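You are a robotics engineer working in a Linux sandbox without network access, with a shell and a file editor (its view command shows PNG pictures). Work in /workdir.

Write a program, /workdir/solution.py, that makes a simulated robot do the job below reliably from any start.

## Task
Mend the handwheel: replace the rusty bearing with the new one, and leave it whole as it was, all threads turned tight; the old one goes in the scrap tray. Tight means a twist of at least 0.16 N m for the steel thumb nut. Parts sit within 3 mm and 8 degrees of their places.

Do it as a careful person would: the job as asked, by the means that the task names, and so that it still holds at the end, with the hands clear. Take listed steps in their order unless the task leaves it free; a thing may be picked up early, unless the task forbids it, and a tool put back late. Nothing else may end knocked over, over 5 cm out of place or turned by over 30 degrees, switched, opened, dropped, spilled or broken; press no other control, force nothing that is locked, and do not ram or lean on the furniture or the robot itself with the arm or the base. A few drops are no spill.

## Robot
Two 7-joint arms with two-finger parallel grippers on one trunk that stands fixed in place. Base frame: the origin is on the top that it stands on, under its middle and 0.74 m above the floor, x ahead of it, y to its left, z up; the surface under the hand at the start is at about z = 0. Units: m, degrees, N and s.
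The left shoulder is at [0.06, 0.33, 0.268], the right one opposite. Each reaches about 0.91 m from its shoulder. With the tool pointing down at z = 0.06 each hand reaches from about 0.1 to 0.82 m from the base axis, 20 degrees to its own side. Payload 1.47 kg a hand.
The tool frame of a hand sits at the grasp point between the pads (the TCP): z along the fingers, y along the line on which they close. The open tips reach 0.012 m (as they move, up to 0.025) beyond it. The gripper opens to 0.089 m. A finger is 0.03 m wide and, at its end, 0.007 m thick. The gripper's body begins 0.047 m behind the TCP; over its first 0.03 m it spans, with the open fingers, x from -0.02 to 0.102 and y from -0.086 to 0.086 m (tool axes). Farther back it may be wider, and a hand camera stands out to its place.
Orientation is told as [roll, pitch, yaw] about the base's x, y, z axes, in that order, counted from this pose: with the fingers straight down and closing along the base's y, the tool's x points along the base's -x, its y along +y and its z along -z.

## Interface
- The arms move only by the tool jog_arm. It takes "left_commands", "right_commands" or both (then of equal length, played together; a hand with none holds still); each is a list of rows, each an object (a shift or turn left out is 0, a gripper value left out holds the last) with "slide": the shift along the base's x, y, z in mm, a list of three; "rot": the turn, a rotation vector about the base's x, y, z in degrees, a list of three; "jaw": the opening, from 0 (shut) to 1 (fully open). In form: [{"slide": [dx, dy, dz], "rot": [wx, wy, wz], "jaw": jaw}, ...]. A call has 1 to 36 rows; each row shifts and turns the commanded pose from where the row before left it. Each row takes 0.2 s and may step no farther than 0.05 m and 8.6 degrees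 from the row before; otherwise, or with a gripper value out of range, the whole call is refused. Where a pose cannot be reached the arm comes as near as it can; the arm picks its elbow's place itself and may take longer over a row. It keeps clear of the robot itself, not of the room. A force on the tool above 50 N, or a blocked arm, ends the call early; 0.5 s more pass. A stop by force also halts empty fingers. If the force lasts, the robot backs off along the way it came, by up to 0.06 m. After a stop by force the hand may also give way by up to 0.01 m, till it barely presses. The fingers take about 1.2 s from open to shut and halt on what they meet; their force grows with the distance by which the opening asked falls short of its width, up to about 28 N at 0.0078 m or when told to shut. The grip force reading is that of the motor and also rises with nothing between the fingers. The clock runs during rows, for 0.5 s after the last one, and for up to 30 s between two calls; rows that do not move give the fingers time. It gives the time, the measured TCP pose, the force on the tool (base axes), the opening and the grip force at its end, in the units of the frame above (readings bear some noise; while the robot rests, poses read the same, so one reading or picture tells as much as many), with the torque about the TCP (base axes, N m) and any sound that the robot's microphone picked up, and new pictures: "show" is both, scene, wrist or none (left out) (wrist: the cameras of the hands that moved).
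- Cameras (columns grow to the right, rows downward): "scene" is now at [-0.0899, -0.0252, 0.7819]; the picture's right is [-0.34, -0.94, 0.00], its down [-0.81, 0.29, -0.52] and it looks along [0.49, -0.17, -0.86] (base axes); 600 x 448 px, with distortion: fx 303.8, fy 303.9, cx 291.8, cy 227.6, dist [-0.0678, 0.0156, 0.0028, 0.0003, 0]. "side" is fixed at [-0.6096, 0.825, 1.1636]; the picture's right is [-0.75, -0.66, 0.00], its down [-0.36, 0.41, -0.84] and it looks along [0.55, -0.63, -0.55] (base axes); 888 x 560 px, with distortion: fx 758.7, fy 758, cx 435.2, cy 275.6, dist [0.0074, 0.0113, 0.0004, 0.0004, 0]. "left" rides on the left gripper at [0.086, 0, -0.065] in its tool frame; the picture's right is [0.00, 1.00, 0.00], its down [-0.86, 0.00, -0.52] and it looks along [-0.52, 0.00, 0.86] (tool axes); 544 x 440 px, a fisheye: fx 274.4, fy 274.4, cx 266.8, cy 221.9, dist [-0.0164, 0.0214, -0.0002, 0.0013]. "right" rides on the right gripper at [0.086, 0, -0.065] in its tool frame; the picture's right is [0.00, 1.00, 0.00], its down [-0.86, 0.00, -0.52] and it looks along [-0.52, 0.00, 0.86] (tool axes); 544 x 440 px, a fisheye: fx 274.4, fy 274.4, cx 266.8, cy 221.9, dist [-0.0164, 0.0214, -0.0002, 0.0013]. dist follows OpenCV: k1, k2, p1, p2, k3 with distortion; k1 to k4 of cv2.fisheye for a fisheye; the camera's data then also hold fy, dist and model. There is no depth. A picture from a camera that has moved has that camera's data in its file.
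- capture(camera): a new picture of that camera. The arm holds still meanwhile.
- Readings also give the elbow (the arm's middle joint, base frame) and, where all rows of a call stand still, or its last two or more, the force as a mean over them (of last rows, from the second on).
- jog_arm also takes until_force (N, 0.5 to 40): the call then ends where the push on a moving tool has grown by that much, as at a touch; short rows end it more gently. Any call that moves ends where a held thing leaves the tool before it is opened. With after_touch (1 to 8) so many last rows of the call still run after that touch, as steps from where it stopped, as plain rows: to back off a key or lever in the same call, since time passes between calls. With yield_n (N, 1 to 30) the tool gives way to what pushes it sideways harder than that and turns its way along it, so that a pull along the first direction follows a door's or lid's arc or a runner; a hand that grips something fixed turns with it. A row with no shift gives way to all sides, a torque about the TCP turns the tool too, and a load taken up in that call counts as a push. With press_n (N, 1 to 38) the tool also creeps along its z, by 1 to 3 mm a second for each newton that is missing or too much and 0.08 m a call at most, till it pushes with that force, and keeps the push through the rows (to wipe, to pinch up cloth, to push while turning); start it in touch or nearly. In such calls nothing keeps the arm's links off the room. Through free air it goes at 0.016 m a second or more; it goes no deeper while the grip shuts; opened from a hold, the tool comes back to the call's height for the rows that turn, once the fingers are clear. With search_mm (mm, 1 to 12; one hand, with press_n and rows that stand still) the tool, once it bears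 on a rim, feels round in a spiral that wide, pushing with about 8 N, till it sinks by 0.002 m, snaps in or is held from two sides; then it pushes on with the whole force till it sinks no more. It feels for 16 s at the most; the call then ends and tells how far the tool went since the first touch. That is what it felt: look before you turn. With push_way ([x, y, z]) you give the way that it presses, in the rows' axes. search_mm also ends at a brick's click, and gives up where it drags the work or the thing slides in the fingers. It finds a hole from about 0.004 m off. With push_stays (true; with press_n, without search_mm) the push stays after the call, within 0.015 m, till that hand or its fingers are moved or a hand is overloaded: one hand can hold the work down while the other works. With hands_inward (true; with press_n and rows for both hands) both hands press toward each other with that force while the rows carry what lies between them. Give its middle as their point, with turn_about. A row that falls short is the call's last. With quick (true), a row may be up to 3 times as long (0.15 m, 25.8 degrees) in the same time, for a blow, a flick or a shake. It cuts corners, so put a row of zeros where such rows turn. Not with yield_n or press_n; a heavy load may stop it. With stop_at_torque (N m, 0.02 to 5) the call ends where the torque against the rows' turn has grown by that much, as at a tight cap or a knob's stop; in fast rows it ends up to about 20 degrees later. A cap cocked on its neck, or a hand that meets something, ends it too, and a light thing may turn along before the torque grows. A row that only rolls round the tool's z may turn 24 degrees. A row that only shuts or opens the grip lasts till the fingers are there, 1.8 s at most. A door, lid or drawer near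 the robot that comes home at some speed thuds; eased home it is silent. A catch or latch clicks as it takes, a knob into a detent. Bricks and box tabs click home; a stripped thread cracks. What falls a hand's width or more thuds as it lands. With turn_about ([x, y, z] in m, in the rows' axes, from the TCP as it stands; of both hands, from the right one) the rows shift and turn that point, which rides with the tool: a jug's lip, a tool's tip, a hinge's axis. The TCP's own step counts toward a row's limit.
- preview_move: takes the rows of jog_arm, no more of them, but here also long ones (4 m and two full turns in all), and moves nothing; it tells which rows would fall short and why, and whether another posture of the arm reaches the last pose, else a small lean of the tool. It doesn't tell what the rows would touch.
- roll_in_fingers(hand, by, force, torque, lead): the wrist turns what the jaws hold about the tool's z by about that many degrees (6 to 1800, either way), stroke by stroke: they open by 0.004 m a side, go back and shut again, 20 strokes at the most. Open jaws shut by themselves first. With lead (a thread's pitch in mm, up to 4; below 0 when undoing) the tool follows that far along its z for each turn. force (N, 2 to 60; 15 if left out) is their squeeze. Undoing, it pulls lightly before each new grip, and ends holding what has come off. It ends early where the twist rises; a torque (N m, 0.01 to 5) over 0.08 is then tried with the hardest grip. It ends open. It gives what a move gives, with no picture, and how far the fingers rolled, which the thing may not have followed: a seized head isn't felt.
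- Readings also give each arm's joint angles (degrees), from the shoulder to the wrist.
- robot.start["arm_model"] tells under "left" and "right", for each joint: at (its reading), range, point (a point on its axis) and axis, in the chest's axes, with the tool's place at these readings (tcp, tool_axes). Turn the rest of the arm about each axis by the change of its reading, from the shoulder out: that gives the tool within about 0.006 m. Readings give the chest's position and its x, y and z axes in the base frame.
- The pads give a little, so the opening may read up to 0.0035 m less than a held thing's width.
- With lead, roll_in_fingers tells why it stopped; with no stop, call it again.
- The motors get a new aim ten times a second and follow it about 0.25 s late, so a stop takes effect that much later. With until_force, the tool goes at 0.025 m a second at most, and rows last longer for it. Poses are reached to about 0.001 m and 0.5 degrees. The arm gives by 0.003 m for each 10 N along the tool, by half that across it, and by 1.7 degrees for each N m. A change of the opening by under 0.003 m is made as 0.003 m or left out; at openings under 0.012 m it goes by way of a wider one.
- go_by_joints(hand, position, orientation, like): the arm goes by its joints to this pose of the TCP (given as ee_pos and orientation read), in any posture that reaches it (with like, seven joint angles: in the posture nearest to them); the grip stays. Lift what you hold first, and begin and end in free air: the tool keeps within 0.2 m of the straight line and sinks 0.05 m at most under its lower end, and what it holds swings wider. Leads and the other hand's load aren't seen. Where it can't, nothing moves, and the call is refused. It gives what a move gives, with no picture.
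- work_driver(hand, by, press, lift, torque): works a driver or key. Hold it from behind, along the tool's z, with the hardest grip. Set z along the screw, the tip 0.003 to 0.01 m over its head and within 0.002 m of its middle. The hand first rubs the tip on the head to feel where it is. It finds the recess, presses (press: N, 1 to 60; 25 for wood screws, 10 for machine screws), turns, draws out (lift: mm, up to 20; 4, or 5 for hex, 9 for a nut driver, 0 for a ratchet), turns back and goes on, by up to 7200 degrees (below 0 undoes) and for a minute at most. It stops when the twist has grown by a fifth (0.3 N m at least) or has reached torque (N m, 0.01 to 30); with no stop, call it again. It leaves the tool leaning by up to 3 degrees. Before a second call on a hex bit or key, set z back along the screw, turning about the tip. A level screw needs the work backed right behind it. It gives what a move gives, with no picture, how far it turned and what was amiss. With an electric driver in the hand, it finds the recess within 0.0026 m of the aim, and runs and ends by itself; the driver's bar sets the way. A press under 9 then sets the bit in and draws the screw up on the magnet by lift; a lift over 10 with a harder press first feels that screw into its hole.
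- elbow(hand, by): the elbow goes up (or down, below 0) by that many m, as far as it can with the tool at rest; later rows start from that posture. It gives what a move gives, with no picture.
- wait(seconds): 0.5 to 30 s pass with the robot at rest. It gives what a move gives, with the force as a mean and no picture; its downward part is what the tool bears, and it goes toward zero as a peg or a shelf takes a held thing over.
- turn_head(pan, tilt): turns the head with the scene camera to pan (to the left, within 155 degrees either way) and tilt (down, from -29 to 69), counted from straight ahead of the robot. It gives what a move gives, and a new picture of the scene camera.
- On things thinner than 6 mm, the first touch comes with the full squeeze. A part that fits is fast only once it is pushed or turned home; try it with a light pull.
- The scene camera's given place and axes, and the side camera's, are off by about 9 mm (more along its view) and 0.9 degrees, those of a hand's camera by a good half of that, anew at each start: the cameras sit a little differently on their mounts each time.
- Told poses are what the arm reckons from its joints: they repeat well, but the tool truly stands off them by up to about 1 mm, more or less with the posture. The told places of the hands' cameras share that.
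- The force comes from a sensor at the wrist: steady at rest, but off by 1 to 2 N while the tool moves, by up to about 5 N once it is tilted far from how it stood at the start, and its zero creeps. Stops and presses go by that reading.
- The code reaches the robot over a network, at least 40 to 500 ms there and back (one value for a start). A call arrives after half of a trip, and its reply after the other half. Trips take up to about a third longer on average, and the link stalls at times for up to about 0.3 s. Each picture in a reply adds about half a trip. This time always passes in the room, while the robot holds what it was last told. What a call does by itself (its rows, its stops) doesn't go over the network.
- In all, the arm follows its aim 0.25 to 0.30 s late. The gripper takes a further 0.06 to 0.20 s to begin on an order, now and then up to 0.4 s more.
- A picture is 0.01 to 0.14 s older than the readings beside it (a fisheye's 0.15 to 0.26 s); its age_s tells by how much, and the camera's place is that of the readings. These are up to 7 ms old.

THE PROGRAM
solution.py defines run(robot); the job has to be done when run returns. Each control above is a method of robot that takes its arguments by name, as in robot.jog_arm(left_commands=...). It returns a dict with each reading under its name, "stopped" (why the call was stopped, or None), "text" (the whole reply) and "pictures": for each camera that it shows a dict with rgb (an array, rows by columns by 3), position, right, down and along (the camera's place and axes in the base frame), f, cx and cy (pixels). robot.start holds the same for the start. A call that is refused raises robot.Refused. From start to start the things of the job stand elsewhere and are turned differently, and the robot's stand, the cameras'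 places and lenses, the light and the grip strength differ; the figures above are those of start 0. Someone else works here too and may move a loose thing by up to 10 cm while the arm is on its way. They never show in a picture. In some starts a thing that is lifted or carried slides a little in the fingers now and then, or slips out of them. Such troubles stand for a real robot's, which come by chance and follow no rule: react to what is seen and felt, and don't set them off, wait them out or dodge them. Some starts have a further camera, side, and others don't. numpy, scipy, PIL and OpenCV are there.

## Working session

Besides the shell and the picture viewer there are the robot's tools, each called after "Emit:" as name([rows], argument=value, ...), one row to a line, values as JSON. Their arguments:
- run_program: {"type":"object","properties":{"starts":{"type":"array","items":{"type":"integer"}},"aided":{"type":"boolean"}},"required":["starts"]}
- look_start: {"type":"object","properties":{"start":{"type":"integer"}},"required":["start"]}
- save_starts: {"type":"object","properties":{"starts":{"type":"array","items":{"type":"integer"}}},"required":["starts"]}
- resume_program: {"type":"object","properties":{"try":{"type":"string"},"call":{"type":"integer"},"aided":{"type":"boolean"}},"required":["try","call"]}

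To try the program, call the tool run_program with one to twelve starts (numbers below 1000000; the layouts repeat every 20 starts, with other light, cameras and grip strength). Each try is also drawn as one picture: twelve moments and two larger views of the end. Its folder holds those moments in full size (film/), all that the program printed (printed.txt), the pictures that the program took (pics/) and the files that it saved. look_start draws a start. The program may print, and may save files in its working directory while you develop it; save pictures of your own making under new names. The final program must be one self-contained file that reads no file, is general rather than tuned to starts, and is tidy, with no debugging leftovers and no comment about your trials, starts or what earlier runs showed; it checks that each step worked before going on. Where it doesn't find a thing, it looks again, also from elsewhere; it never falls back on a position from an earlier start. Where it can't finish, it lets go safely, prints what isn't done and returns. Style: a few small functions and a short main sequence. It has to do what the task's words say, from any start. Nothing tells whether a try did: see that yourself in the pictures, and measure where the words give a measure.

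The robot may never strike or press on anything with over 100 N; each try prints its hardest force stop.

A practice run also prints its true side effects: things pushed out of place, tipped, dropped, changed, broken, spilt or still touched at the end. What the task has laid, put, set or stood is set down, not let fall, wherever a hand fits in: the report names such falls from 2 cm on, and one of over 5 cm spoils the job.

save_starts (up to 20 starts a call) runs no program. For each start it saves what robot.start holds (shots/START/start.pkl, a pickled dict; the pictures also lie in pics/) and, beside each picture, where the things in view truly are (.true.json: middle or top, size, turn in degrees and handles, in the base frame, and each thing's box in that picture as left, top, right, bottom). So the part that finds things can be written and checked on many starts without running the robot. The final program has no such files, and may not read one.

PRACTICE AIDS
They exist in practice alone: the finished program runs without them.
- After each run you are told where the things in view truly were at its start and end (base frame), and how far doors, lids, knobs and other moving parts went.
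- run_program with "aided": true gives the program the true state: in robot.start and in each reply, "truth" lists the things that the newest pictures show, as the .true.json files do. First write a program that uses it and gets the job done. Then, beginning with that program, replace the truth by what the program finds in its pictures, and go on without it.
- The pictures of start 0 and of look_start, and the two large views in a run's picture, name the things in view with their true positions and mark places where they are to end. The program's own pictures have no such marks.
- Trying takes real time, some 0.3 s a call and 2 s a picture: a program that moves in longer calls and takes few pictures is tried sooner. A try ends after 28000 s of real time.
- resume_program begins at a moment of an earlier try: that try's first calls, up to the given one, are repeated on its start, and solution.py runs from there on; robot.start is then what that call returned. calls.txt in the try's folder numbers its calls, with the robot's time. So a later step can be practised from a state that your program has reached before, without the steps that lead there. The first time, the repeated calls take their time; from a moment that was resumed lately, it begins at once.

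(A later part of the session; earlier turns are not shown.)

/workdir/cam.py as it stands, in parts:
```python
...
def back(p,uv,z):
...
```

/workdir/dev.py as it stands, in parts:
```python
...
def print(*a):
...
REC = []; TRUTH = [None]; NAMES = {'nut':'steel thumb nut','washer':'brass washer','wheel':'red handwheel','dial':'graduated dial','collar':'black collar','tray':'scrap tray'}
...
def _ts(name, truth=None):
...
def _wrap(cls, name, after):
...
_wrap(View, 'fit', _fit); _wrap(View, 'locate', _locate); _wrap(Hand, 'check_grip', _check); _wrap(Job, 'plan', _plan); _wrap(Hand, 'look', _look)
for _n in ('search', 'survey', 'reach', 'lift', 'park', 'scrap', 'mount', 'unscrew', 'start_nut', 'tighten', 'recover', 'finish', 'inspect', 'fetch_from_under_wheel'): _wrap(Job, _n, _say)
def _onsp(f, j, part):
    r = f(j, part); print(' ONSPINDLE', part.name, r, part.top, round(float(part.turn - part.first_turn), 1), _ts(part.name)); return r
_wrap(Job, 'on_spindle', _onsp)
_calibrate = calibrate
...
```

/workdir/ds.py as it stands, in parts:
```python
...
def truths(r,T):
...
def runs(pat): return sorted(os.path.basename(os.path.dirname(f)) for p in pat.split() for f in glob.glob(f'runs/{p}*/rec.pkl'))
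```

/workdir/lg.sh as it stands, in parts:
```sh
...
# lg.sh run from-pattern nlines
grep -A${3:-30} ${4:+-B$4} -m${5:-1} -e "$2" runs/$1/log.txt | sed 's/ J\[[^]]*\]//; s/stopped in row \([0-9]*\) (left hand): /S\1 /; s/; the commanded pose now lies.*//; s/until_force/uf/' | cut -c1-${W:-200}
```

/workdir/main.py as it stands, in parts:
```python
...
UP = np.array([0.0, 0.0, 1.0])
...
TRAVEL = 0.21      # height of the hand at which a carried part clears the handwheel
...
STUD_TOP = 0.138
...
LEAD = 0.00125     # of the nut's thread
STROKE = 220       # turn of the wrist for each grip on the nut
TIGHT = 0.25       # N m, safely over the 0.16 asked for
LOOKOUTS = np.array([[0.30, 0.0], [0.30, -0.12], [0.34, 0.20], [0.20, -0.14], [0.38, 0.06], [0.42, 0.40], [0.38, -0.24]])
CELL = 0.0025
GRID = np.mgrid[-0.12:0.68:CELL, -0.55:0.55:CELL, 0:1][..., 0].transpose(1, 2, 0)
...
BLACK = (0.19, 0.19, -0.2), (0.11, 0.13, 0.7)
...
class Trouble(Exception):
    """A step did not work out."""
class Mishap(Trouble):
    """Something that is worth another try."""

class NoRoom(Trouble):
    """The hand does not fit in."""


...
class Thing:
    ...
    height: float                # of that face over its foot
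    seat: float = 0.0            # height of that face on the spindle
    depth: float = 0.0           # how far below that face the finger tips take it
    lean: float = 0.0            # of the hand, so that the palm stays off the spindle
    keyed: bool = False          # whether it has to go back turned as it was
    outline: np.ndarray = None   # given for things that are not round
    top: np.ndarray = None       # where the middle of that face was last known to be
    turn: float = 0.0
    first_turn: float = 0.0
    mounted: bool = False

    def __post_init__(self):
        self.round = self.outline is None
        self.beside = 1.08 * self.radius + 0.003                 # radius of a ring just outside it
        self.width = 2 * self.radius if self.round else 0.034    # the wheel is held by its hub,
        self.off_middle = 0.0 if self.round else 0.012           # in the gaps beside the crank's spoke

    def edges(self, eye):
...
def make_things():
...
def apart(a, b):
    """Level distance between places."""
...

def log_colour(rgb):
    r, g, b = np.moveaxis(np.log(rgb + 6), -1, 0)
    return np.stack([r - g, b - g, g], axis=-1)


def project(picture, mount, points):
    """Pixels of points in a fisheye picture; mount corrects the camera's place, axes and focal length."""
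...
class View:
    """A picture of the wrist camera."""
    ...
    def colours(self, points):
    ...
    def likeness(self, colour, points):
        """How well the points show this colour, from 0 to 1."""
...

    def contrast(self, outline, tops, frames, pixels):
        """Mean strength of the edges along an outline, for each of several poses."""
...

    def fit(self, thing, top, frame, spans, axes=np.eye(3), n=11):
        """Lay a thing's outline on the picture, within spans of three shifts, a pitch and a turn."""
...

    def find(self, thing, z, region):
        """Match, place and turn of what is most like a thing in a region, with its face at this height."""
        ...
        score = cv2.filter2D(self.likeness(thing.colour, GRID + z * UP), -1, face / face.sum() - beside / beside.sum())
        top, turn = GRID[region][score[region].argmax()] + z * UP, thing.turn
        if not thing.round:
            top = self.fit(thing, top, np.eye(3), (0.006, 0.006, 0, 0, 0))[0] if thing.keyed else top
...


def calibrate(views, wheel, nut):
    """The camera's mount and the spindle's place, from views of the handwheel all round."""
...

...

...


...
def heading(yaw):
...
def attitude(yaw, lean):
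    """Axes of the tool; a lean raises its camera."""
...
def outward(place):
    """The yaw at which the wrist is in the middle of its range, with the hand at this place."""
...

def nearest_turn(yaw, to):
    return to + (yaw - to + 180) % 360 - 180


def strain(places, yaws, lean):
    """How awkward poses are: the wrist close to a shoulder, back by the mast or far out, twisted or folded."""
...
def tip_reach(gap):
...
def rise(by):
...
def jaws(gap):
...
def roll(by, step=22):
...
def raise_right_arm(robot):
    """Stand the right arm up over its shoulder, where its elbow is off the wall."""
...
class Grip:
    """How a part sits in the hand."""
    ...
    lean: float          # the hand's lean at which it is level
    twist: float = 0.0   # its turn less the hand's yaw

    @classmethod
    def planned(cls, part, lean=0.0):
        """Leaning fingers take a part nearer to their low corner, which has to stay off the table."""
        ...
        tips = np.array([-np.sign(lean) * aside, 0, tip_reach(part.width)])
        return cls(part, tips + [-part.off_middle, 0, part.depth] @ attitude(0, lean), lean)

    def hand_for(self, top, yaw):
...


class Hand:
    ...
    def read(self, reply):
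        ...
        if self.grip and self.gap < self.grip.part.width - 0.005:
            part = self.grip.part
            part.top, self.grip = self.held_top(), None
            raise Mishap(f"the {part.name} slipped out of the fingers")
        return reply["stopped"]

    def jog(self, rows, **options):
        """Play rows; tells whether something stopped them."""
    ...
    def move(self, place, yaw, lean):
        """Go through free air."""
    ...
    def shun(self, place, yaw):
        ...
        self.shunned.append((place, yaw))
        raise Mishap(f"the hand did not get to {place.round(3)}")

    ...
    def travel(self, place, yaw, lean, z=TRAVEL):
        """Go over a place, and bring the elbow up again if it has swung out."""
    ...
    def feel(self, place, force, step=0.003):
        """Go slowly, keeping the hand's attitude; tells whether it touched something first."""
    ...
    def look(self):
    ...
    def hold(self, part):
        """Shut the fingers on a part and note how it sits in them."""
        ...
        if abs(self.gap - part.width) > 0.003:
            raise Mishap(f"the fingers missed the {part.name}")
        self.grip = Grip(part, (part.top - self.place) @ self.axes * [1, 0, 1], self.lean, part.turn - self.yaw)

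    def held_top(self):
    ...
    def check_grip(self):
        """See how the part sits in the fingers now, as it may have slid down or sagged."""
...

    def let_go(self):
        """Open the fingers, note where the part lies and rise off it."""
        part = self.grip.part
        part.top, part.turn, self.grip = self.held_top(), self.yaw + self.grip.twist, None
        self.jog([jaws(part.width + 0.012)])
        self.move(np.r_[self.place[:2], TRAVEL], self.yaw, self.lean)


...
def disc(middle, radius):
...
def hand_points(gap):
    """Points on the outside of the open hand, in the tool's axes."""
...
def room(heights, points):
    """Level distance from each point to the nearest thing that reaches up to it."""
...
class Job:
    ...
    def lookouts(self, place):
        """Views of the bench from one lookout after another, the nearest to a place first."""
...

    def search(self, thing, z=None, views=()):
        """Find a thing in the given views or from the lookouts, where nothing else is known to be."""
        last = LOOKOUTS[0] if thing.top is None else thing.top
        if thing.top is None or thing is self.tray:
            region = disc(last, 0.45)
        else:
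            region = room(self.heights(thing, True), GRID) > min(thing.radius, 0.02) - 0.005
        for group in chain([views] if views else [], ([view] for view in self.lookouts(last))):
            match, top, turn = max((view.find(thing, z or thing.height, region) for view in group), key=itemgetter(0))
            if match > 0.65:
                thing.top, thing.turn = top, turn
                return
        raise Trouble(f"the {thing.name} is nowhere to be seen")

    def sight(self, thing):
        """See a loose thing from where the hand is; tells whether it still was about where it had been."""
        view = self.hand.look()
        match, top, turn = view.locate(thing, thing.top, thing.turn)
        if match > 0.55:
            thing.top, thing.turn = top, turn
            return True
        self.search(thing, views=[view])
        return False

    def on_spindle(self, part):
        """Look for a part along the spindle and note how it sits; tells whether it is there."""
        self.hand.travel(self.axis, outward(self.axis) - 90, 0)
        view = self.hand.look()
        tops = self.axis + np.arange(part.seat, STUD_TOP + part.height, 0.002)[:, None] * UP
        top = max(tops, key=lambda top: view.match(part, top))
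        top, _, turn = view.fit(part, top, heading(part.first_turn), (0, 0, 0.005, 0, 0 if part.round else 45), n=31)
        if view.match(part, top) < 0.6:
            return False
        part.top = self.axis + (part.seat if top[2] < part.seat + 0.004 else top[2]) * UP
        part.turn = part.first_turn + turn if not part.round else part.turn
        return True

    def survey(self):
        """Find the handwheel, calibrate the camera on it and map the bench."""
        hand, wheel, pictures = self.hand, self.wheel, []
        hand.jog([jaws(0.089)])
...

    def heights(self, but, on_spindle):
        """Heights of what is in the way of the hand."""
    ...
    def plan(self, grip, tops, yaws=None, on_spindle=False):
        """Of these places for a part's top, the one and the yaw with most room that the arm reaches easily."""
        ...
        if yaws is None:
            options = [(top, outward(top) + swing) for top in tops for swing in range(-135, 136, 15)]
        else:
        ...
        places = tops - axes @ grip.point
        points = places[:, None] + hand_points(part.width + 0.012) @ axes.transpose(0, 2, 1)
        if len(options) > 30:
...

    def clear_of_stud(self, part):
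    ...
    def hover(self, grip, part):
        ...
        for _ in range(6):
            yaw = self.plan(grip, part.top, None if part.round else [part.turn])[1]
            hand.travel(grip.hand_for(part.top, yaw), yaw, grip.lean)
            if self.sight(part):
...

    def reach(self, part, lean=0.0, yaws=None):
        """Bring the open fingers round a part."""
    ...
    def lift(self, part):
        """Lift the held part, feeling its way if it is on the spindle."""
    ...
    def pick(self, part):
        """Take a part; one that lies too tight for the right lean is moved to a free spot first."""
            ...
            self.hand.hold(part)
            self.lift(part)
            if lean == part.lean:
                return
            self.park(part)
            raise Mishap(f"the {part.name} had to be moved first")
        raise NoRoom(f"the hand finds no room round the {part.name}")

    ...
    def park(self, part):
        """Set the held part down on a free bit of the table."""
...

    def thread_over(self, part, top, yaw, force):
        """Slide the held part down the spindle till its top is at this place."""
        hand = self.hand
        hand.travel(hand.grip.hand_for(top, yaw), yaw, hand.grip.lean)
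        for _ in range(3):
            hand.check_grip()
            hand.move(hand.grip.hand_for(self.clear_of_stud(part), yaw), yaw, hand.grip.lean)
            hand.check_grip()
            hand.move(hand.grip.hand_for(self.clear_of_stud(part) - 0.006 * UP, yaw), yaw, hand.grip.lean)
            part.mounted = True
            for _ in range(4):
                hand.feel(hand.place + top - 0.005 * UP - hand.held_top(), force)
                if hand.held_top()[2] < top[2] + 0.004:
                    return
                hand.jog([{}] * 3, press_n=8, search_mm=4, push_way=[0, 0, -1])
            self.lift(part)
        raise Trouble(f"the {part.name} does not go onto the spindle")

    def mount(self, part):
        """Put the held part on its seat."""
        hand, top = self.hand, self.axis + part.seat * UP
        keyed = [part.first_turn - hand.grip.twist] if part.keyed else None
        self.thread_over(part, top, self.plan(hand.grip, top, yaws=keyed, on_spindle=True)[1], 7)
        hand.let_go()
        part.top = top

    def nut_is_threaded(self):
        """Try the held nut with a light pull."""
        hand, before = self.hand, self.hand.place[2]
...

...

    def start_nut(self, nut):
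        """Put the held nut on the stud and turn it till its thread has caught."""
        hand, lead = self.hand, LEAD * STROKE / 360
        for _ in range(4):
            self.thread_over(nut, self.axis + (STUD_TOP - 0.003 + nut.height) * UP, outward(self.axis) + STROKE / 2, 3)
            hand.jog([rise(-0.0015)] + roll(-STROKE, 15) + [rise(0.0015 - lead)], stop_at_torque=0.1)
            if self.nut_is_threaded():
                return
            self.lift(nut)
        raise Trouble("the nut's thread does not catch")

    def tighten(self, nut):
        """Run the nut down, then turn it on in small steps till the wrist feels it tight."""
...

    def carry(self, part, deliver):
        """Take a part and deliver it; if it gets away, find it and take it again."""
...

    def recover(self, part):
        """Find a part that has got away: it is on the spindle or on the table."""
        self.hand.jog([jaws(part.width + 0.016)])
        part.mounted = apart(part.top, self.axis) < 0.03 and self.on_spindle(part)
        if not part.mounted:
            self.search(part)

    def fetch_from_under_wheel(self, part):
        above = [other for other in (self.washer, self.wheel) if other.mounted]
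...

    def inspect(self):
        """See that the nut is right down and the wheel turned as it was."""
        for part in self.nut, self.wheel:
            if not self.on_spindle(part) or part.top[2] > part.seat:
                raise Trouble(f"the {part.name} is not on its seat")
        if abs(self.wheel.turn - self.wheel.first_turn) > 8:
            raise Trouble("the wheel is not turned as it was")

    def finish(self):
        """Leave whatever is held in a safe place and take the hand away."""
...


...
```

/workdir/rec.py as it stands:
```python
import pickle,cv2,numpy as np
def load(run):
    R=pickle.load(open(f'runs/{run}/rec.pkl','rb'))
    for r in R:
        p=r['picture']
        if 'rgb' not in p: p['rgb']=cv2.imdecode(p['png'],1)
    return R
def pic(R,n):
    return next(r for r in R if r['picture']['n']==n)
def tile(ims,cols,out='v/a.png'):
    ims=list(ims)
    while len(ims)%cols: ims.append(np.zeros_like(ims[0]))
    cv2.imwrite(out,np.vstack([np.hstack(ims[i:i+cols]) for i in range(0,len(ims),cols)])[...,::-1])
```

```bash
cd /workdir && for f in runs/01[478]*/log.txt; do awk -v f=$f '/^==/{c=$0} /search_mm/{print f, c; print prev; print $0} {prev=$0}' $f; done | sed 's/ J\[[^]]*\]//; s/ M\[[^]]*\]//; s/ o\[[^]]*\]//; s/stopped in row \([0-9]*\) (left hand): /S\1 /; s/; the commanded pose now lies.*//; s/the left tool went since the first touch//; s/press_n=8 search_mm=4//; s/it sank and bears again, or is held from two sides/SANK/' | cut -c1-170
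```

```text
runs/014_start13/log.txt == mount washer
  #288 479s jog10 until_force=7 p[0.2818, -0.0298, 0.1597] F[-0.8, 0.6, 0.5] Mz0.00 g0.0293 S6 TOUCH
  #289 482s jog3  p[0.2811, -0.0286, 0.1474] F[-0.8, 0.6, 1.2] Mz0.00 g0.0293 : [-0.0006, 0.0013, -0.0126] S3 SANK
runs/014_start19/log.txt == mount washer
  #292 471s jog9 until_force=7 p[0.2816, 0.0701, 0.159] F[-0.1, 0.7, 0.1] Mz0.00 g0.0300 S5 TOUCH
  #293 478s jog3  p[0.2794, 0.0704, 0.1468] F[0.3, 0.7, 0.6] Mz0.00 g0.0296 : [-0.0019, 0.0004, -0.0003] S3 SANK
runs/014_start20/log.txt == mount washer
  #289 466s jog10 until_force=7 p[0.2823, -0.1308, 0.1595] F[-0.1, 0.0, -0.4] Mz0.01 g0.0293 S6 TOUCH
  #290 475s jog3  p[0.2809, -0.1293, 0.1479] F[0.7, -0.9, 0.1] Mz0.01 g0.0293 : [-0.0014, 0.0014, -0.0001] S3 SANK
runs/014_start4/log.txt == mount washer
  #291 475s jog10 until_force=7 p[0.2319, 0.1194, 0.1594] F[-0.5, 0.1, -0.4] Mz0.00 g0.0289 S6 TOUCH
  #292 482s jog3  p[0.2304, 0.1198, 0.1476] F[0.7, 0.9, 0.2] Mz0.00 g0.0289 : [-0.0012, 0.0003, 0.0] S3 SANK
runs/017_start12/log.txt == mount dial
  #272 556s jog25 until_force=7 p[0.1311, 0.0202, 0.1189] F[-0.7, -0.4, -2.0] g0.0580 S19 TOUCH
  #273 569s jog3  p[0.1308, 0.0205, 0.1019] F[-0.6, -1.1, -2.3] g0.0580 : [-0.0002, 0.0004, -0.0005] S3 SANK
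runs/017_start17/log.txt == mount dial
  #259 471s jog25 until_force=7 p[0.2819, 0.0709, 0.1189] F[0.3, -0.4, -1.6] g0.0569 S20 TOUCH
  #260 478s jog3  p[0.2812, 0.0706, 0.1013] F[1.1, -0.5, -1.5] g0.0560 : [-0.0005, 0.0, -0.0004] S3 SANK
runs/017_start17/log.txt == mount washer
  #324 573s jog10 until_force=7 p[0.2822, 0.0701, 0.1588] F[1.2, -1.0, -0.3] g0.0295 S6 TOUCH
  #325 581s jog3  p[0.2812, 0.0698, 0.1463] F[1.4, -0.6, 0.5] g0.0292 : [-0.0009, 0.0, -0.0005] S3 SANK
runs/017_start28/log.txt == mount new bearing
  #203 348s jog34 until_force=7 p[0.2896, 0.0761, 0.1212] F[-0.3, 0.0, -0.9] g0.0405 S20 TOUCH
  #204 368s jog3  p[0.29, 0.0763, 0.0777] F[-3.3, -2.1, 11.4] g0.0405 : [0.0003, 0.0002, -0.0009]
runs/017_start32/log.txt == mount dial
  #289 584s jog25 until_force=7 p[0.1326, 0.0198, 0.1183] F[-0.5, -0.3, -1.1] g0.0575 S20 TOUCH
  #290 592s jog3  p[0.1318, 0.0201, 0.1014] F[0.7, -0.1, -1.5] g0.0575 : [-0.0007, 0.0002, 0.0002] S3 SANK
runs/017_start32/log.txt == mount washer
  #335 672s jog10 until_force=7 p[0.1325, 0.0195, 0.1584] F[-0.6, -0.2, 0.4] g0.0300 S6 TOUCH
  #336 680s jog3  p[0.1312, 0.0201, 0.1468] F[-0.2, 0.3, 1.1] g0.0300 : [-0.0016, 0.0007, -0.0001] S3 SANK
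runs/018_start33/log.txt == mount dial
  #248 469s jog25 until_force=7 p[0.2823, -0.0296, 0.1179] F[0.1, 0.1, -1.5] g0.0581 S20 TOUCH
  #249 477s jog3  p[0.2814, -0.0296, 0.101] F[0.7, -0.8, -1.7] g0.0581 : [-0.0008, 0.0003, 0.0] S3 SANK
runs/018_start36/log.txt == mount collar
  #256 485s jog29 until_force=7 p[0.2821, 0.0689, 0.1183] F[-0.4, 0.0, -0.8] g0.0296 S20 TOUCH
  #257 504s jog3  p[0.2811, 0.0703, 0.0897] F[1.5, 3.9, 8.8] g0.0292 : [-0.0012, 0.0013, -0.0004]
runs/018_start36/log.txt == mount washer
  #325 608s jog10 until_force=7 p[0.2828, 0.069, 0.1594] F[-1.0, -0.1, -0.8] g0.0296 S6 TOUCH
  #326 616s jog3  p[0.2809, 0.0692, 0.1473] F[-2.8, 0.8, 1.1] g0.0292 : [-0.0018, 0.0001, -0.0003] S3 SANK
runs/018_start37/log.txt == mount washer
  #293 504s jog10 until_force=7 p[0.2804, 0.0698, 0.1598] F[0.3, 0.4, 0.4] g0.0297 S7 TOUCH
  #294 507s jog3  p[0.2797, 0.0701, 0.1475] F[0.1, 1.0, 1.1] g0.0297 : [-0.0014, 0.0008, -0.0122] S3 SANK
runs/018_start38/log.txt == mount collar
  #223 378s jog29 until_force=7 p[0.2321, -0.1298, 0.1187] F[-1.6, -0.3, -0.5] g0.0296 S20 TOUCH
  #224 387s jog3  p[0.2315, -0.129, 0.09] F[-0.4, -0.3, -0.1] g0.0293 : [-0.0006, 0.0008, -0.0003] S3 SANK
runs/018_start38/log.txt == mount dial
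  #247 416s jog25 until_force=7 p[0.2314, -0.1295, 0.1183] F[-1.2, 0.2, -1.8] g0.0573 S20 TOUCH
  #248 427s jog3  p[0.2302, -0.1265, 0.1006] F[0.5, -0.8, -2.2] g0.0562 : [-0.0017, 0.0026, -0.0006] S3 SANK
runs/018_start39/log.txt == mount washer
  #309 501s jog10 until_force=7 p[0.2821, 0.0697, 0.1593] F[-0.3, -0.2, 0.5] g0.0297 S6 TOUCH
  #310 509s jog3  p[0.2804, 0.0693, 0.1467] F[-0.5, 1.0, 1.2] g0.0297 : [-0.0016, -0.0006, -0.0003] S3 SANK
runs/018_start40/log.txt == mount dial
  #265 408s jog25 until_force=7 p[0.2821, -0.1283, 0.1186] F[0.0, 0.6, -1.8] g0.0576 S19 TOUCH
  #266 411s jog3  p[0.2817, -0.1278, 0.1015] F[0.4, 0.4, -1.7] g0.0576 : [-0.0004, 0.0006, -0.0165] S3 SANK
```

```bash
cd /workdir && cp main.py main_v018.py && python - <<'EOF'
s=open('main.py').read()
def rep(a,b,n=1):
    global s
    assert s.count(a)==n,(a,s.count(a))
    s=s.replace(a,b)
rep('''    def contrast(self, outline, tops, frames, pixels):''','''    def shows(self, points):
        """Which points fall in the part of the picture that the black fingers leave free."""
        pixels = project(self.picture, self.mount, points)
        return (abs(pixels - [272, 120]) < [260, 120]).all(axis=-1) & (apart(pixels, np.array([272, 220])) < 300)

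    def contrast(self, outline, tops, frames, pixels):''')
rep('''        top, turn = GRID[region][score[region].argmax()] + z * UP, thing.turn
''','''        if thing.colour is BLACK:
            score *= self.shows(GRID + z * UP)
        top, turn = GRID[region][score[region].argmax()] + z * UP, thing.turn
''')
rep('''def calibrate(views, wheel, nut):''','''def spot(thing, views, region):
    """Strength and place of the best patch of a thing's colour that many views agree on, however it lies."""
    patches = []
    for z in np.arange(0.005, 0.05, 0.008):
        shown = np.array([view.shows(GRID + z * UP) for view in views])
        votes = shown * [view.likeness(thing.colour, GRID + z * UP) for view in views]
        share = votes.sum(axis=0) / (shown.sum(axis=0) + 1)
        inner, outer = (cv2.GaussianBlur(share, (0, 0), size * thing.radius / CELL) for size in (0.4, 1.5))
        score = (inner - outer)[region]
        patches.append((score.max(), GRID[region][score.argmax()] + z * UP))
    return max(patches, key=itemgetter(0))


def calibrate(views, wheel, nut):''')
old=s[s.index("    def search(self, thing, z=None, views=()):"):s.index("    def sight(self, thing):")]
rep(old,'''    def search(self, thing, z=None, views=()):
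        """Find a thing in the given views or from the lookouts; a part that does not lie flat is freed."""
        for _ in range(4):
            last, seen = LOOKOUTS[0] if thing.top is None else thing.top, []
            if thing.top is None or thing is self.tray:
                region = disc(last, 0.45)
            else:
                region = room(self.heights(thing, True), GRID) > min(thing.radius, 0.02) - 0.005
            for group in chain([views] if views else [], ([view] for view in self.lookouts(last))):
                match, top, turn = max((view.find(thing, z or thing.height, region) for view in group), key=itemgetter(0))
                if match > 0.65:
                    thing.top, thing.turn = top, turn
                    return
                seen += group
            if self.hand.grip or not thing.round or not self.free(thing, seen):
                break
            views = ()
        raise Trouble(f"the {thing.name} is nowhere to be seen")

    def free(self, part, views):
        """Get a part that lies askew to lie flat, if the views show one."""
        region = (self.hand.fixed < 0.02) & ~disc(self.axis, 0.035)
        for other in self.things:
            if other is not part and (other.round or other is self.tray and part is self.washer):
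                region &= ~disc(other.top, other.radius)
        strength, top = spot(part, views, region)
        if strength < 0.1:
            return False
        part.top = top
        if not self.wheel.mounted and apart(top, self.wheel.top) < self.wheel.radius + part.radius:
            self.carry(self.wheel, self.park)
        else:
            self.drag(part)
        return True

    def drag(self, part):
        """Draw a part a short way into the open, under the tips of the shut fingers."""
        hand, start = self.hand, np.r_[part.top[:2], 0]
        around = disc(start, 0.04) & ~disc(start, 0.035)
        way = GRID[around][room(self.heights(part, False), GRID[around]).argmax()] - start
        grip = Grip(part, tip_reach(0) * UP, 0, 0)
        yaw = self.plan(grip, start + 0.04 * UP, np.degrees(np.arctan2(way[1], way[0])) + np.array([90, 270]))[1]
        hand.jog([jaws(0)])
        hand.travel(start, yaw, 0)
        hand.move(grip.hand_for(start + 0.07 * UP, yaw), yaw, 0)
        hand.feel(grip.hand_for(start, yaw), 2, 0.002)
        hand.jog([{"slide": (100 * way).tolist()}] * 10, press_n=3)
        hand.move(np.r_[hand.place[:2], TRAVEL], yaw, 0)
        hand.jog([jaws(part.width + 0.016)])

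''')
old=s[s.index("    def on_spindle(self, part):"):s.index("    def survey(self):")]
rep(old,'''    def see_on_spindle(self, wheel):
        """Look for the wheel along the spindle and note how it sits; tells whether it is there."""
        self.hand.travel(self.axis, outward(self.axis) - 90, 0)
        view = self.hand.look()
        tops = self.axis + np.arange(wheel.seat, STUD_TOP + wheel.height, 0.002)[:, None] * UP
        top = max(tops, key=lambda top: view.match(wheel, top))
        top, _, turn = view.fit(wheel, top, heading(wheel.first_turn), (0, 0, 0.005, 0, 45), n=31)
        if view.match(wheel, top) < 0.6:
            return False
        wheel.top = self.axis + (wheel.seat if top[2] < wheel.seat + 0.004 else top[2]) * UP
        wheel.turn = wheel.first_turn + turn
        return True

    def feel_on_spindle(self, part):
        """Feel for a round part from above with narrow fingers and note how it sits; tells whether it is there."""
        hand, grip, seat = self.hand, Grip.planned(part, part.lean), self.axis + part.seat * UP
        yaw = self.plan(grip, seat, on_spindle=True)[1]
        place = grip.hand_for(seat, yaw)
        place[2] = part.seat - (hand_points(0.022) @ attitude(yaw, grip.lean).T)[:, 2].min()
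        hand.jog([jaws(0.022)])
        hand.travel(place, yaw, grip.lean)
        there = hand.feel(place - 0.004 * UP, 3)
        if there:
            part.top = seat + (hand.place[2] - place[2]) * (hand.place[2] > place[2] + 0.002) * UP
        hand.move(np.r_[place[:2], TRAVEL], yaw, grip.lean)
        return there

''')
rep('''    twist: float = 0.0   # its turn less the hand's yaw
''','''    gap: float           # the opening that the fingers need room for
    twist: float = 0.0   # its turn less the hand's yaw
''')
rep("@ attitude(0, lean), lean)","@ attitude(0, lean), lean, part.width + 0.012)")
rep("""        self.grip = Grip(part, (part.top - self.place) @ self.axes * [1, 0, 1], self.lean, part.turn - self.yaw)
""","""        point = (part.top - self.place) @ self.axes * [1, 0, 1]
        self.grip = Grip(part, point, self.lean, part.width + 0.012, part.turn - self.yaw)
""")
rep("hand_points(part.width + 0.012) @ axes","hand_points(grip.gap) @ axes")
old=s[s.index("    def thread_over(self, part, top, yaw, force):"):s.index("    def mount(self, part):")]
rep(old,'''    def thread_over(self, part, top, yaw, force):
        """Slide the held part down the spindle till its top is at this place; tells whether it got there."""
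        hand = self.hand
        hand.travel(hand.grip.hand_for(top, yaw), yaw, hand.grip.lean)
        for drop in 0, 0.006:
            hand.check_grip()
            hand.move(hand.grip.hand_for(self.clear_of_stud(part) - drop * UP, yaw), yaw, hand.grip.lean)
        part.mounted = True
        for search in {}, {"search_mm": 4}, {}, {"search_mm": 4}, {}:
            hand.feel(hand.place + top - 0.005 * UP - hand.held_top(), force)
            if hand.held_top()[2] < top[2] + 0.004:
                return True
            hand.jog([{}] * 3, press_n=8, push_way=[0, 0, -1], **search)
        return False

    def take_afresh(self, part, why):
        """Set the held part down, so that it can be taken with a new grip."""
        self.lift(part)
        self.park(part)
        raise Mishap(f"the {part.name} {why}")

''')
old=s[s.index("    def mount(self, part):"):s.index("    def nut_is_threaded(self):")]
rep(old,'''    def mount(self, part):
        """Put the held part on its seat."""
        hand, top = self.hand, self.axis + part.seat * UP
        keyed = [part.first_turn - hand.grip.twist] if part.keyed else None
        if not self.thread_over(part, top, self.plan(hand.grip, top, keyed, on_spindle=True)[1], 7):
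            self.take_afresh(part, "did not go onto its seat")
        hand.let_go()
        part.top = top

''')
old=s[s.index("    def start_nut(self, nut):"):s.index("    def tighten(self, nut):")]
rep(old,'''    def start_nut(self, nut):
        """Put the held nut on the stud and turn it till its thread has caught."""
        top, lead = self.axis + (STUD_TOP - 0.003 + nut.height) * UP, LEAD * STROKE / 360
        if self.thread_over(nut, top, outward(self.axis) + STROKE / 2, 3):
            self.hand.jog([rise(-0.0015)] + roll(-STROKE, 15) + [rise(0.0015 - lead)], stop_at_torque=0.1)
            if self.nut_is_threaded():
                return
        self.take_afresh(nut, "did not catch the thread")

''')
rep('''            self.lift(part)
            if lean == part.lean:
                return
            self.park(part)
            raise Mishap(f"the {part.name} had to be moved first")
''','''            return self.lift(part) if lean == part.lean else self.take_afresh(part, "had to be moved first")
''')
rep('''        self.hand.jog([jaws(part.width + 0.016)])
        part.mounted = apart(part.top, self.axis) < 0.03 and self.on_spindle(part)
''','''        self.hand.jog([jaws(part.width + 0.016)])
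        on_spindle = self.feel_on_spindle if part.round else self.see_on_spindle
        part.mounted = apart(part.top, self.axis) < 0.03 and on_spindle(part)
''')
old=s[s.index("    def inspect(self):"):s.index("    def finish(self):")]
rep(old,'''    def inspect(self):
        """Check that the nut is right down and the wheel turned as it was."""
        for part, on_spindle in (self.nut, self.feel_on_spindle), (self.wheel, self.see_on_spindle):
            if not on_spindle(part) or part.top[2] > part.seat:
                raise Trouble(f"the {part.name} is not on its seat")
        if abs(self.wheel.turn - self.wheel.first_turn) > 8:
            raise Trouble("the wheel is not turned as it was")

''')
open('main.py','w').write(s)
d=open('dev.py').read()
d=d.replace("_wrap(Job, 'on_spindle', _onsp)","""_wrap(Job, 'see_on_spindle', _onsp); _wrap(Job, 'feel_on_spindle', _onsp)
_spot = spot
def spot(th, views, region):
    r = _spot(th, views, region); print(' SPOT', th.name, round(r[0], 2), r[1], *{_ts(th.name, v.picture['truth']) for v in views})
    REC.append(dict(kind='spot', name=th.name, ns=[v.picture['n'] for v in views], picture=views[0].picture, region=region, result=r)); return r""")
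d=d.replace("'fetch_from_under_wheel'","'fetch_from_under_wheel', 'drag', 'take_afresh'")
open('dev.py','w').write(d)
EOF
python -c "import main"; sed -n '/def tighten/,/def carry/p' main.py
```

```text
    def tighten(self, nut):
        """Run the nut down, then turn it on in small steps till the wrist feels it tight."""
        hand, middle, seated = self.hand, outward(self.axis), False
        top, hand.grip = np.r_[self.axis[:2], hand.held_top()[2]], None
        hand.jog([jaws(nut.width + 0.012)])
        hand.move(Grip.planned(nut).hand_for(top, 0), hand.yaw, 0)
        for _ in range(20):
            hand.jog([jaws(nut.width + 0.012)] + roll(middle + (60 if seated else STROKE / 2) - hand.yaw) + [{}])
            slack = hand.torque
            hand.jog([jaws(0)])
            if not seated:
                seated = hand.jog([rise(-LEAD * STROKE / 360)] + roll(-STROKE, 15), stop_at_torque=0.08)
                continue
            for _ in range(25):
                hand.jog(roll(-4) + [{}])
                if hand.torque - slack > TIGHT:
                    return hand.jog([jaws(nut.width + 0.012)])
            seated = False
        raise Trouble("the nut does not get tight")

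    def carry(self, part, deliver):
```

```bash
cd /workdir && cat > t20.py <<'EOF'
from ds import *
import sys
T={t.name:t for t in make_things()}; dial=T['dial']
def graduation(self, dial, top, zs):
    angles = np.arctan2(*(self.eye - top)[1::-1]) + np.radians(np.arange(-54, 55))
    arc = top + dial.radius * np.c_[np.cos(angles), np.sin(angles), 0 * angles]
    band=self.colours(arc + zs[:, None, None] * UP)
    shade = np.log(band[..., 1]+6).mean(axis=0)
    c=np.diff(shade,2)*np.hanning(107) @ np.exp(10j * angles[1:-1])
    return np.degrees(np.angle(c)) / 10, abs(c), band
ims=[]; out=[]
for run in runs(sys.argv[1]):
    for r in load(run):
        if r['kind']=='grip' and r['name']=='dial':
            v=View(r['picture'],r['mount']); top=r['place']+r['axes']@r['after'][0]
            t=[t for th,_,t in truths(r,T) if th is dial][0]
            a,s,band=graduation(v,dial,top,np.linspace(-0.015,-0.011,5))
            out.append(((a-t['yaw']+18)%36-18,s))
            if len(ims)<16: ims.append(cv2.resize(graduation(v,dial,top,np.arange(0,-0.022,-0.0005))[2].astype(np.uint8),None,fx=3,fy=3))
out=np.array(out); np.set_printoptions(precision=1,suppress=True,linewidth=200); print(out[:,0]); print(np.percentile(out[:,1],[0,10,50]))
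tile(ims,4)
EOF
python t20.py '017 018'
```

```text
[-2.1  0.4 -0.3  0.5 -0.8 -0.3  0.4 -0.8 -0.5  1.5 -0.1  0.2 -0.7  0.6 -0.2  0.7  0.3  0.6 -0.4 -1.4 -1.4 -0.3 -0.1  0.2 -0.8 -0.4 -0.1 -0.7 -0.9 -0.7  0.5  0.1 -0.4  0.5 -1.4 -0.7  1.6 -0.3  0.4
  0.7  0.4  0.8 -0.3 -1.2 -0.2  2.8 -1.2 -2.4 -1.4  0.9 -0.7  0.3 -0.4  0.1 -0.1 -0.3 -0.4 -0.   0.2 -0.6 -1.3  0.2 -1.  -0.9 -0.8 -2.2 -1.2]
[0.1 0.1 0.2]
```

View /workdir/v/a.png

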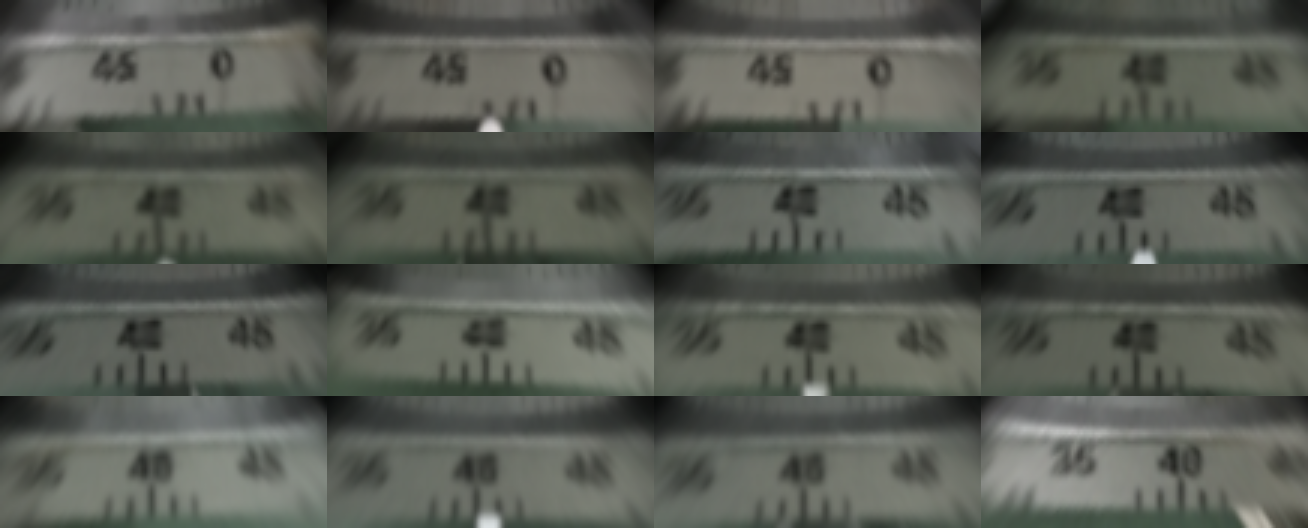

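```bash
cd /workdir && python - <<'EOF'
s=open('main.py').read()
def rep(a,b,n=1):
    global s
    assert s.count(a)==n,(a,s.count(a))
    s=s.replace(a,b)
rep('''        hand.jog([jaws(0.022)])
        hand.travel(place, yaw, grip.lean)
''','''        hand.travel(place, yaw, grip.lean)
        hand.jog([jaws(0.022)])
''')
rep('''        hand.jog([jaws(0)])
        hand.travel(start, yaw, 0)
''','''        hand.travel(start, yaw, 0)
        hand.jog([jaws(0)])
''')
rep("    first_turn: float = 0.0\n","    first_turn: float = None\n")
rep('''    def find(self, thing, z, region):''','''    def numerals(self, dial, top):
        """The turn nearest to the dial's own at which a numeral stands on its side; there are ten all round."""
        angles = np.arctan2(*(self.eye - top)[1::-1]) + np.radians(np.arange(-54, 55))
        arc = top + dial.radius * np.c_[np.cos(angles), np.sin(angles), 0 * angles]
        shade = log_colour(self.colours(arc - np.linspace(0.011, 0.015, 5)[:, None, None] * UP))[..., 2].mean(axis=0)
        phase = np.angle(np.diff(shade, 2) * np.hanning(len(angles) - 2) @ np.exp(10j * angles[1:-1]), deg=True)
        return nearest_turn(phase, 10 * dial.turn) / 10

    def find(self, thing, z, region):''')
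rep('''def nearest_turn(yaw, to):
    return to + (yaw - to + 180) % 360 - 180


''','')
rep('''def log_colour(rgb):''','''def nearest_turn(yaw, to):
    return to + (yaw - to + 180) % 360 - 180


def log_colour(rgb):''')
rep('''            part = self.grip.part
            part.top, self.grip = self.held_top(), None
            raise Mishap(f"the {part.name} slipped out of the fingers")
''','''            raise Mishap(f"the {self.part_with().name} slipped out of the fingers")
''')
rep('''    def let_go(self):
        """Open the fingers, note where the part lies and rise off it."""
        part = self.grip.part
        part.top, part.turn, self.grip = self.held_top(), self.yaw + self.grip.twist, None
        self.jog([jaws(part.width + 0.012)])
''','''    def part_with(self):
        """Note where and how the part leaves the hand."""
        part = self.grip.part
        part.top, part.turn, self.grip = self.held_top(), self.yaw + self.grip.twist, None
        return part

    def let_go(self):
        """Open the fingers and rise off the part."""
        self.jog([jaws(self.part_with().width + 0.012)])
''')
rep('''            raise Mishap(f"the fingers missed the {part.name}")''','''            raise Missed(f"the fingers missed the {part.name}")''')
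rep('''        raise Mishap(f"the hand did not get to {place.round(3)}")''','''        raise Missed(f"the hand did not get to {place.round(3)}")''')
rep('''class NoRoom(Trouble):''','''class Missed(Mishap):
    """The hand did not get where it should."""


class NoRoom(Trouble):''')
rep("range(-135, 136, 15)]","SWINGS]")
rep("LOOKOUTS = ","SWINGS = np.arange(-135, 136, 15)    # turns of the wrist that are tried\nLOOKOUTS = ")
rep('''            yaw = self.plan(grip, part.top, None if part.round else [part.turn])[1]
''','''            yaws = outward(self.axis) + SWINGS + part.turn - part.first_turn if part is self.dial else None
            yaw = self.plan(grip, part.top, yaws if part.round else [part.turn])[1]
''')
rep('''            return self.lift(part) if lean == part.lean else self.take_afresh(part, "had to be moved first")
        raise NoRoom(f"the hand finds no room round the {part.name}")
''','''            if lean != part.lean:
                self.take_afresh(part, "had to be moved first")
            if part is self.dial:
                self.read_dial(part)
            return self.lift(part)
        raise NoRoom(f"the hand finds no room round the {part.name}")

    def read_dial(self, dial):
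        """See how the held dial is turned; the first reading tells how it has to go back."""
        turn = self.hand.look().numerals(dial, dial.top)
        self.hand.grip.twist = turn - self.hand.yaw
        if dial.first_turn is None:
            dial.first_turn = turn
''')
old=s[s.index("    def free(self, part, views):"):s.index("    def drag(self, part):")]
rep(old,'''    def lies_askew(self, part, views):
        """Whether the views show a patch of the part's colour, which is then taken for its place."""
        region = (self.hand.fixed < 0.02) & ~disc(self.axis, 0.035)
        for other in self.things:
            if other is not part and (other.round or other is self.tray and part is self.washer):
                region &= ~disc(other.top, other.radius)
        strength, top = spot(part, views, region)
        if strength > 0.1:
            part.top = top
        return strength > 0.1

    def free(self, part):
        """Get a loose part into the open: take the wheel away if it is in the way, or else drag the part."""
        wheel = self.wheel
        if apart(part.top, wheel.top) > wheel.radius + (0.05 if wheel.mounted else part.radius):
            return self.drag(part)
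        if not wheel.mounted:
            return self.carry(wheel, self.park)
        above = [other for other in (self.washer, wheel) if other.mounted]
        for other in above:
            self.carry(other, self.park)
        self.search(part)
        self.carry(part, self.park)
        for other in reversed(above):
            self.carry(other, self.mount)

''')
rep('''            if self.hand.grip or not thing.round or not self.free(thing, seen):
                break
            views = ()
''','''            if not (thing.round and self.lies_askew(thing, seen)):
                break
            self.free(thing)
            views = ()
''')
old=s[s.index("    def carry(self, part, deliver):"):s.index("    def recover(self, part):")]
rep(old,'''    def carry(self, part, deliver):
        """Take a part and deliver it; if it gets away, find it and take it again."""
        misses = 0
        for _ in range(10):
            try:
                if not self.hand.grip:
                    self.pick(part)
                return deliver(part)
            except (Mishap, NoRoom) as trouble:
                misses = misses + 1 if isinstance(trouble, Missed) else 0
                loose = part.round and not part.mounted and not self.hand.grip
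                if isinstance(trouble, NoRoom) and not loose:
                    raise
                print(f"Trying again: {trouble}.")
                if loose and (isinstance(trouble, NoRoom) or misses > 1):
                    self.free(part)
                if not self.hand.grip:
                    self.recover(part)
        raise Trouble(f"the {part.name} keeps getting away")

''')
old=s[s.index("    def fetch_from_under_wheel(self, part):"):s.index("    def inspect(self):")]
rep(old,'')
open('main.py','w').write(s)
d=open('dev.py').read()
d=d.replace("'fetch_from_under_wheel'","'free'")
d=d.replace("_spot = spot","""def _num(f, v, dial, top):
    r = f(v, dial, top); print(' NUMERALS', round(dial.turn, 1), '->', round(r, 1), _ts('dial')); return r
_wrap(View, 'numerals', _num)
_spot = spot""")
d=d.replace("round(float(part.turn - part.first_turn), 1)","round(float(part.turn - (part.first_turn or 0)), 1)")
open('dev.py','w').write(d)
EOF
cat > test_askew.py <<'EOF'


# ======== test: put parts down askew and fetch them again
def _put(job, part, how):
    hand = job.hand
    if how == 'edge':
        job.reach(part, -45); hand.hold(part); job.lift(part)
        top, yaw = job.plan(Grip.planned(part, 45), GRID[::8, ::8][(disc(job.axis, 0.25) & (GRID[..., 0] > 0.2) & ~disc(job.tray.top, 0.1))[::8, ::8]] + 0.02 * UP)
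        hand.travel(top, yaw, 45); hand.move(np.r_[top[:2], 0.08], yaw, 45); hand.feel(np.r_[top[:2], 0.01], 2, 0.002)
    else:
        job.pick(part)
        base, r = {'plate': (job.axis, 0.04), 'tray': (job.tray.top, 0.05), 'rim': (job.wheel.top, 0.068), 'spoke': (job.wheel.top, 0.04)}[how]
        best = None
        H = job.heights(part, False)
        for a in (0, 90, 180, 270):
            a += {'tray': job.tray.turn, 'plate': 0}.get(how, job.wheel.turn + 40)
            rr = r + (0.005 if how == 'tray' and (a - job.tray.turn) % 180 < 1 else -0.005 * (how == 'tray')) + 0.004
            p = np.r_[base[:2], 0] + heading(a)[:, 0] * rr
            f = room(H, p + heading(a)[:, 0] * 0.05) - 0.1 * apart(p, np.array([0.3, 0.0]))
            if best is None or f > best[0]: best = f, p
        top, yaw = job.plan(hand.grip, best[1] + 0.05 * UP)
        hand.travel(hand.grip.hand_for(top, yaw), yaw, hand.grip.lean); hand.move(hand.grip.hand_for(top + 0.02 * UP, yaw), yaw, hand.grip.lean)
        hand.feel(hand.grip.hand_for(top - 0.04 * UP, yaw), 2, 0.002)
    hand.let_go(); hand.look(); print('PUT', part.name, how, _ts(part.name))
def _run(robot):
    job = Job(robot); raise_right_arm(robot); job.survey()
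    for part in job.nut, job.washer, job.wheel, job.dial, job.collar: job.carry(part, job.park)
    k = int(abs(job.new.top[1]) * 1000) % 4
    cases = [('edge', job.collar), ('plate', job.nut), ('tray', job.new), ('rim', job.washer), ('spoke', job.collar), ('edge', job.nut), ('plate', job.collar), ('edge', job.new), ('rim', job.collar), ('tray', job.nut), ('plate', job.washer), ('edge', job.washer)]
    for how, part in (cases * 2)[3 * k:3 * k + 4]:
        try:
            _put(job, part, how)
        except Trouble as t:
            print('setup failed', how, part.name, t)
            if job.hand.grip: job.park(part)
            else: job.recover(part)
            continue
        try:
            job.recover(part); job.carry(part, job.park); job.hand.look(); print('FETCHED', _ts(part.name))
        except Trouble as t:
            print('FAILED', t, _ts(part.name)); return
EOF
python -c "import main"; cat main.py dev.py test_askew.py > solution.py
```

```text
(no output)
```

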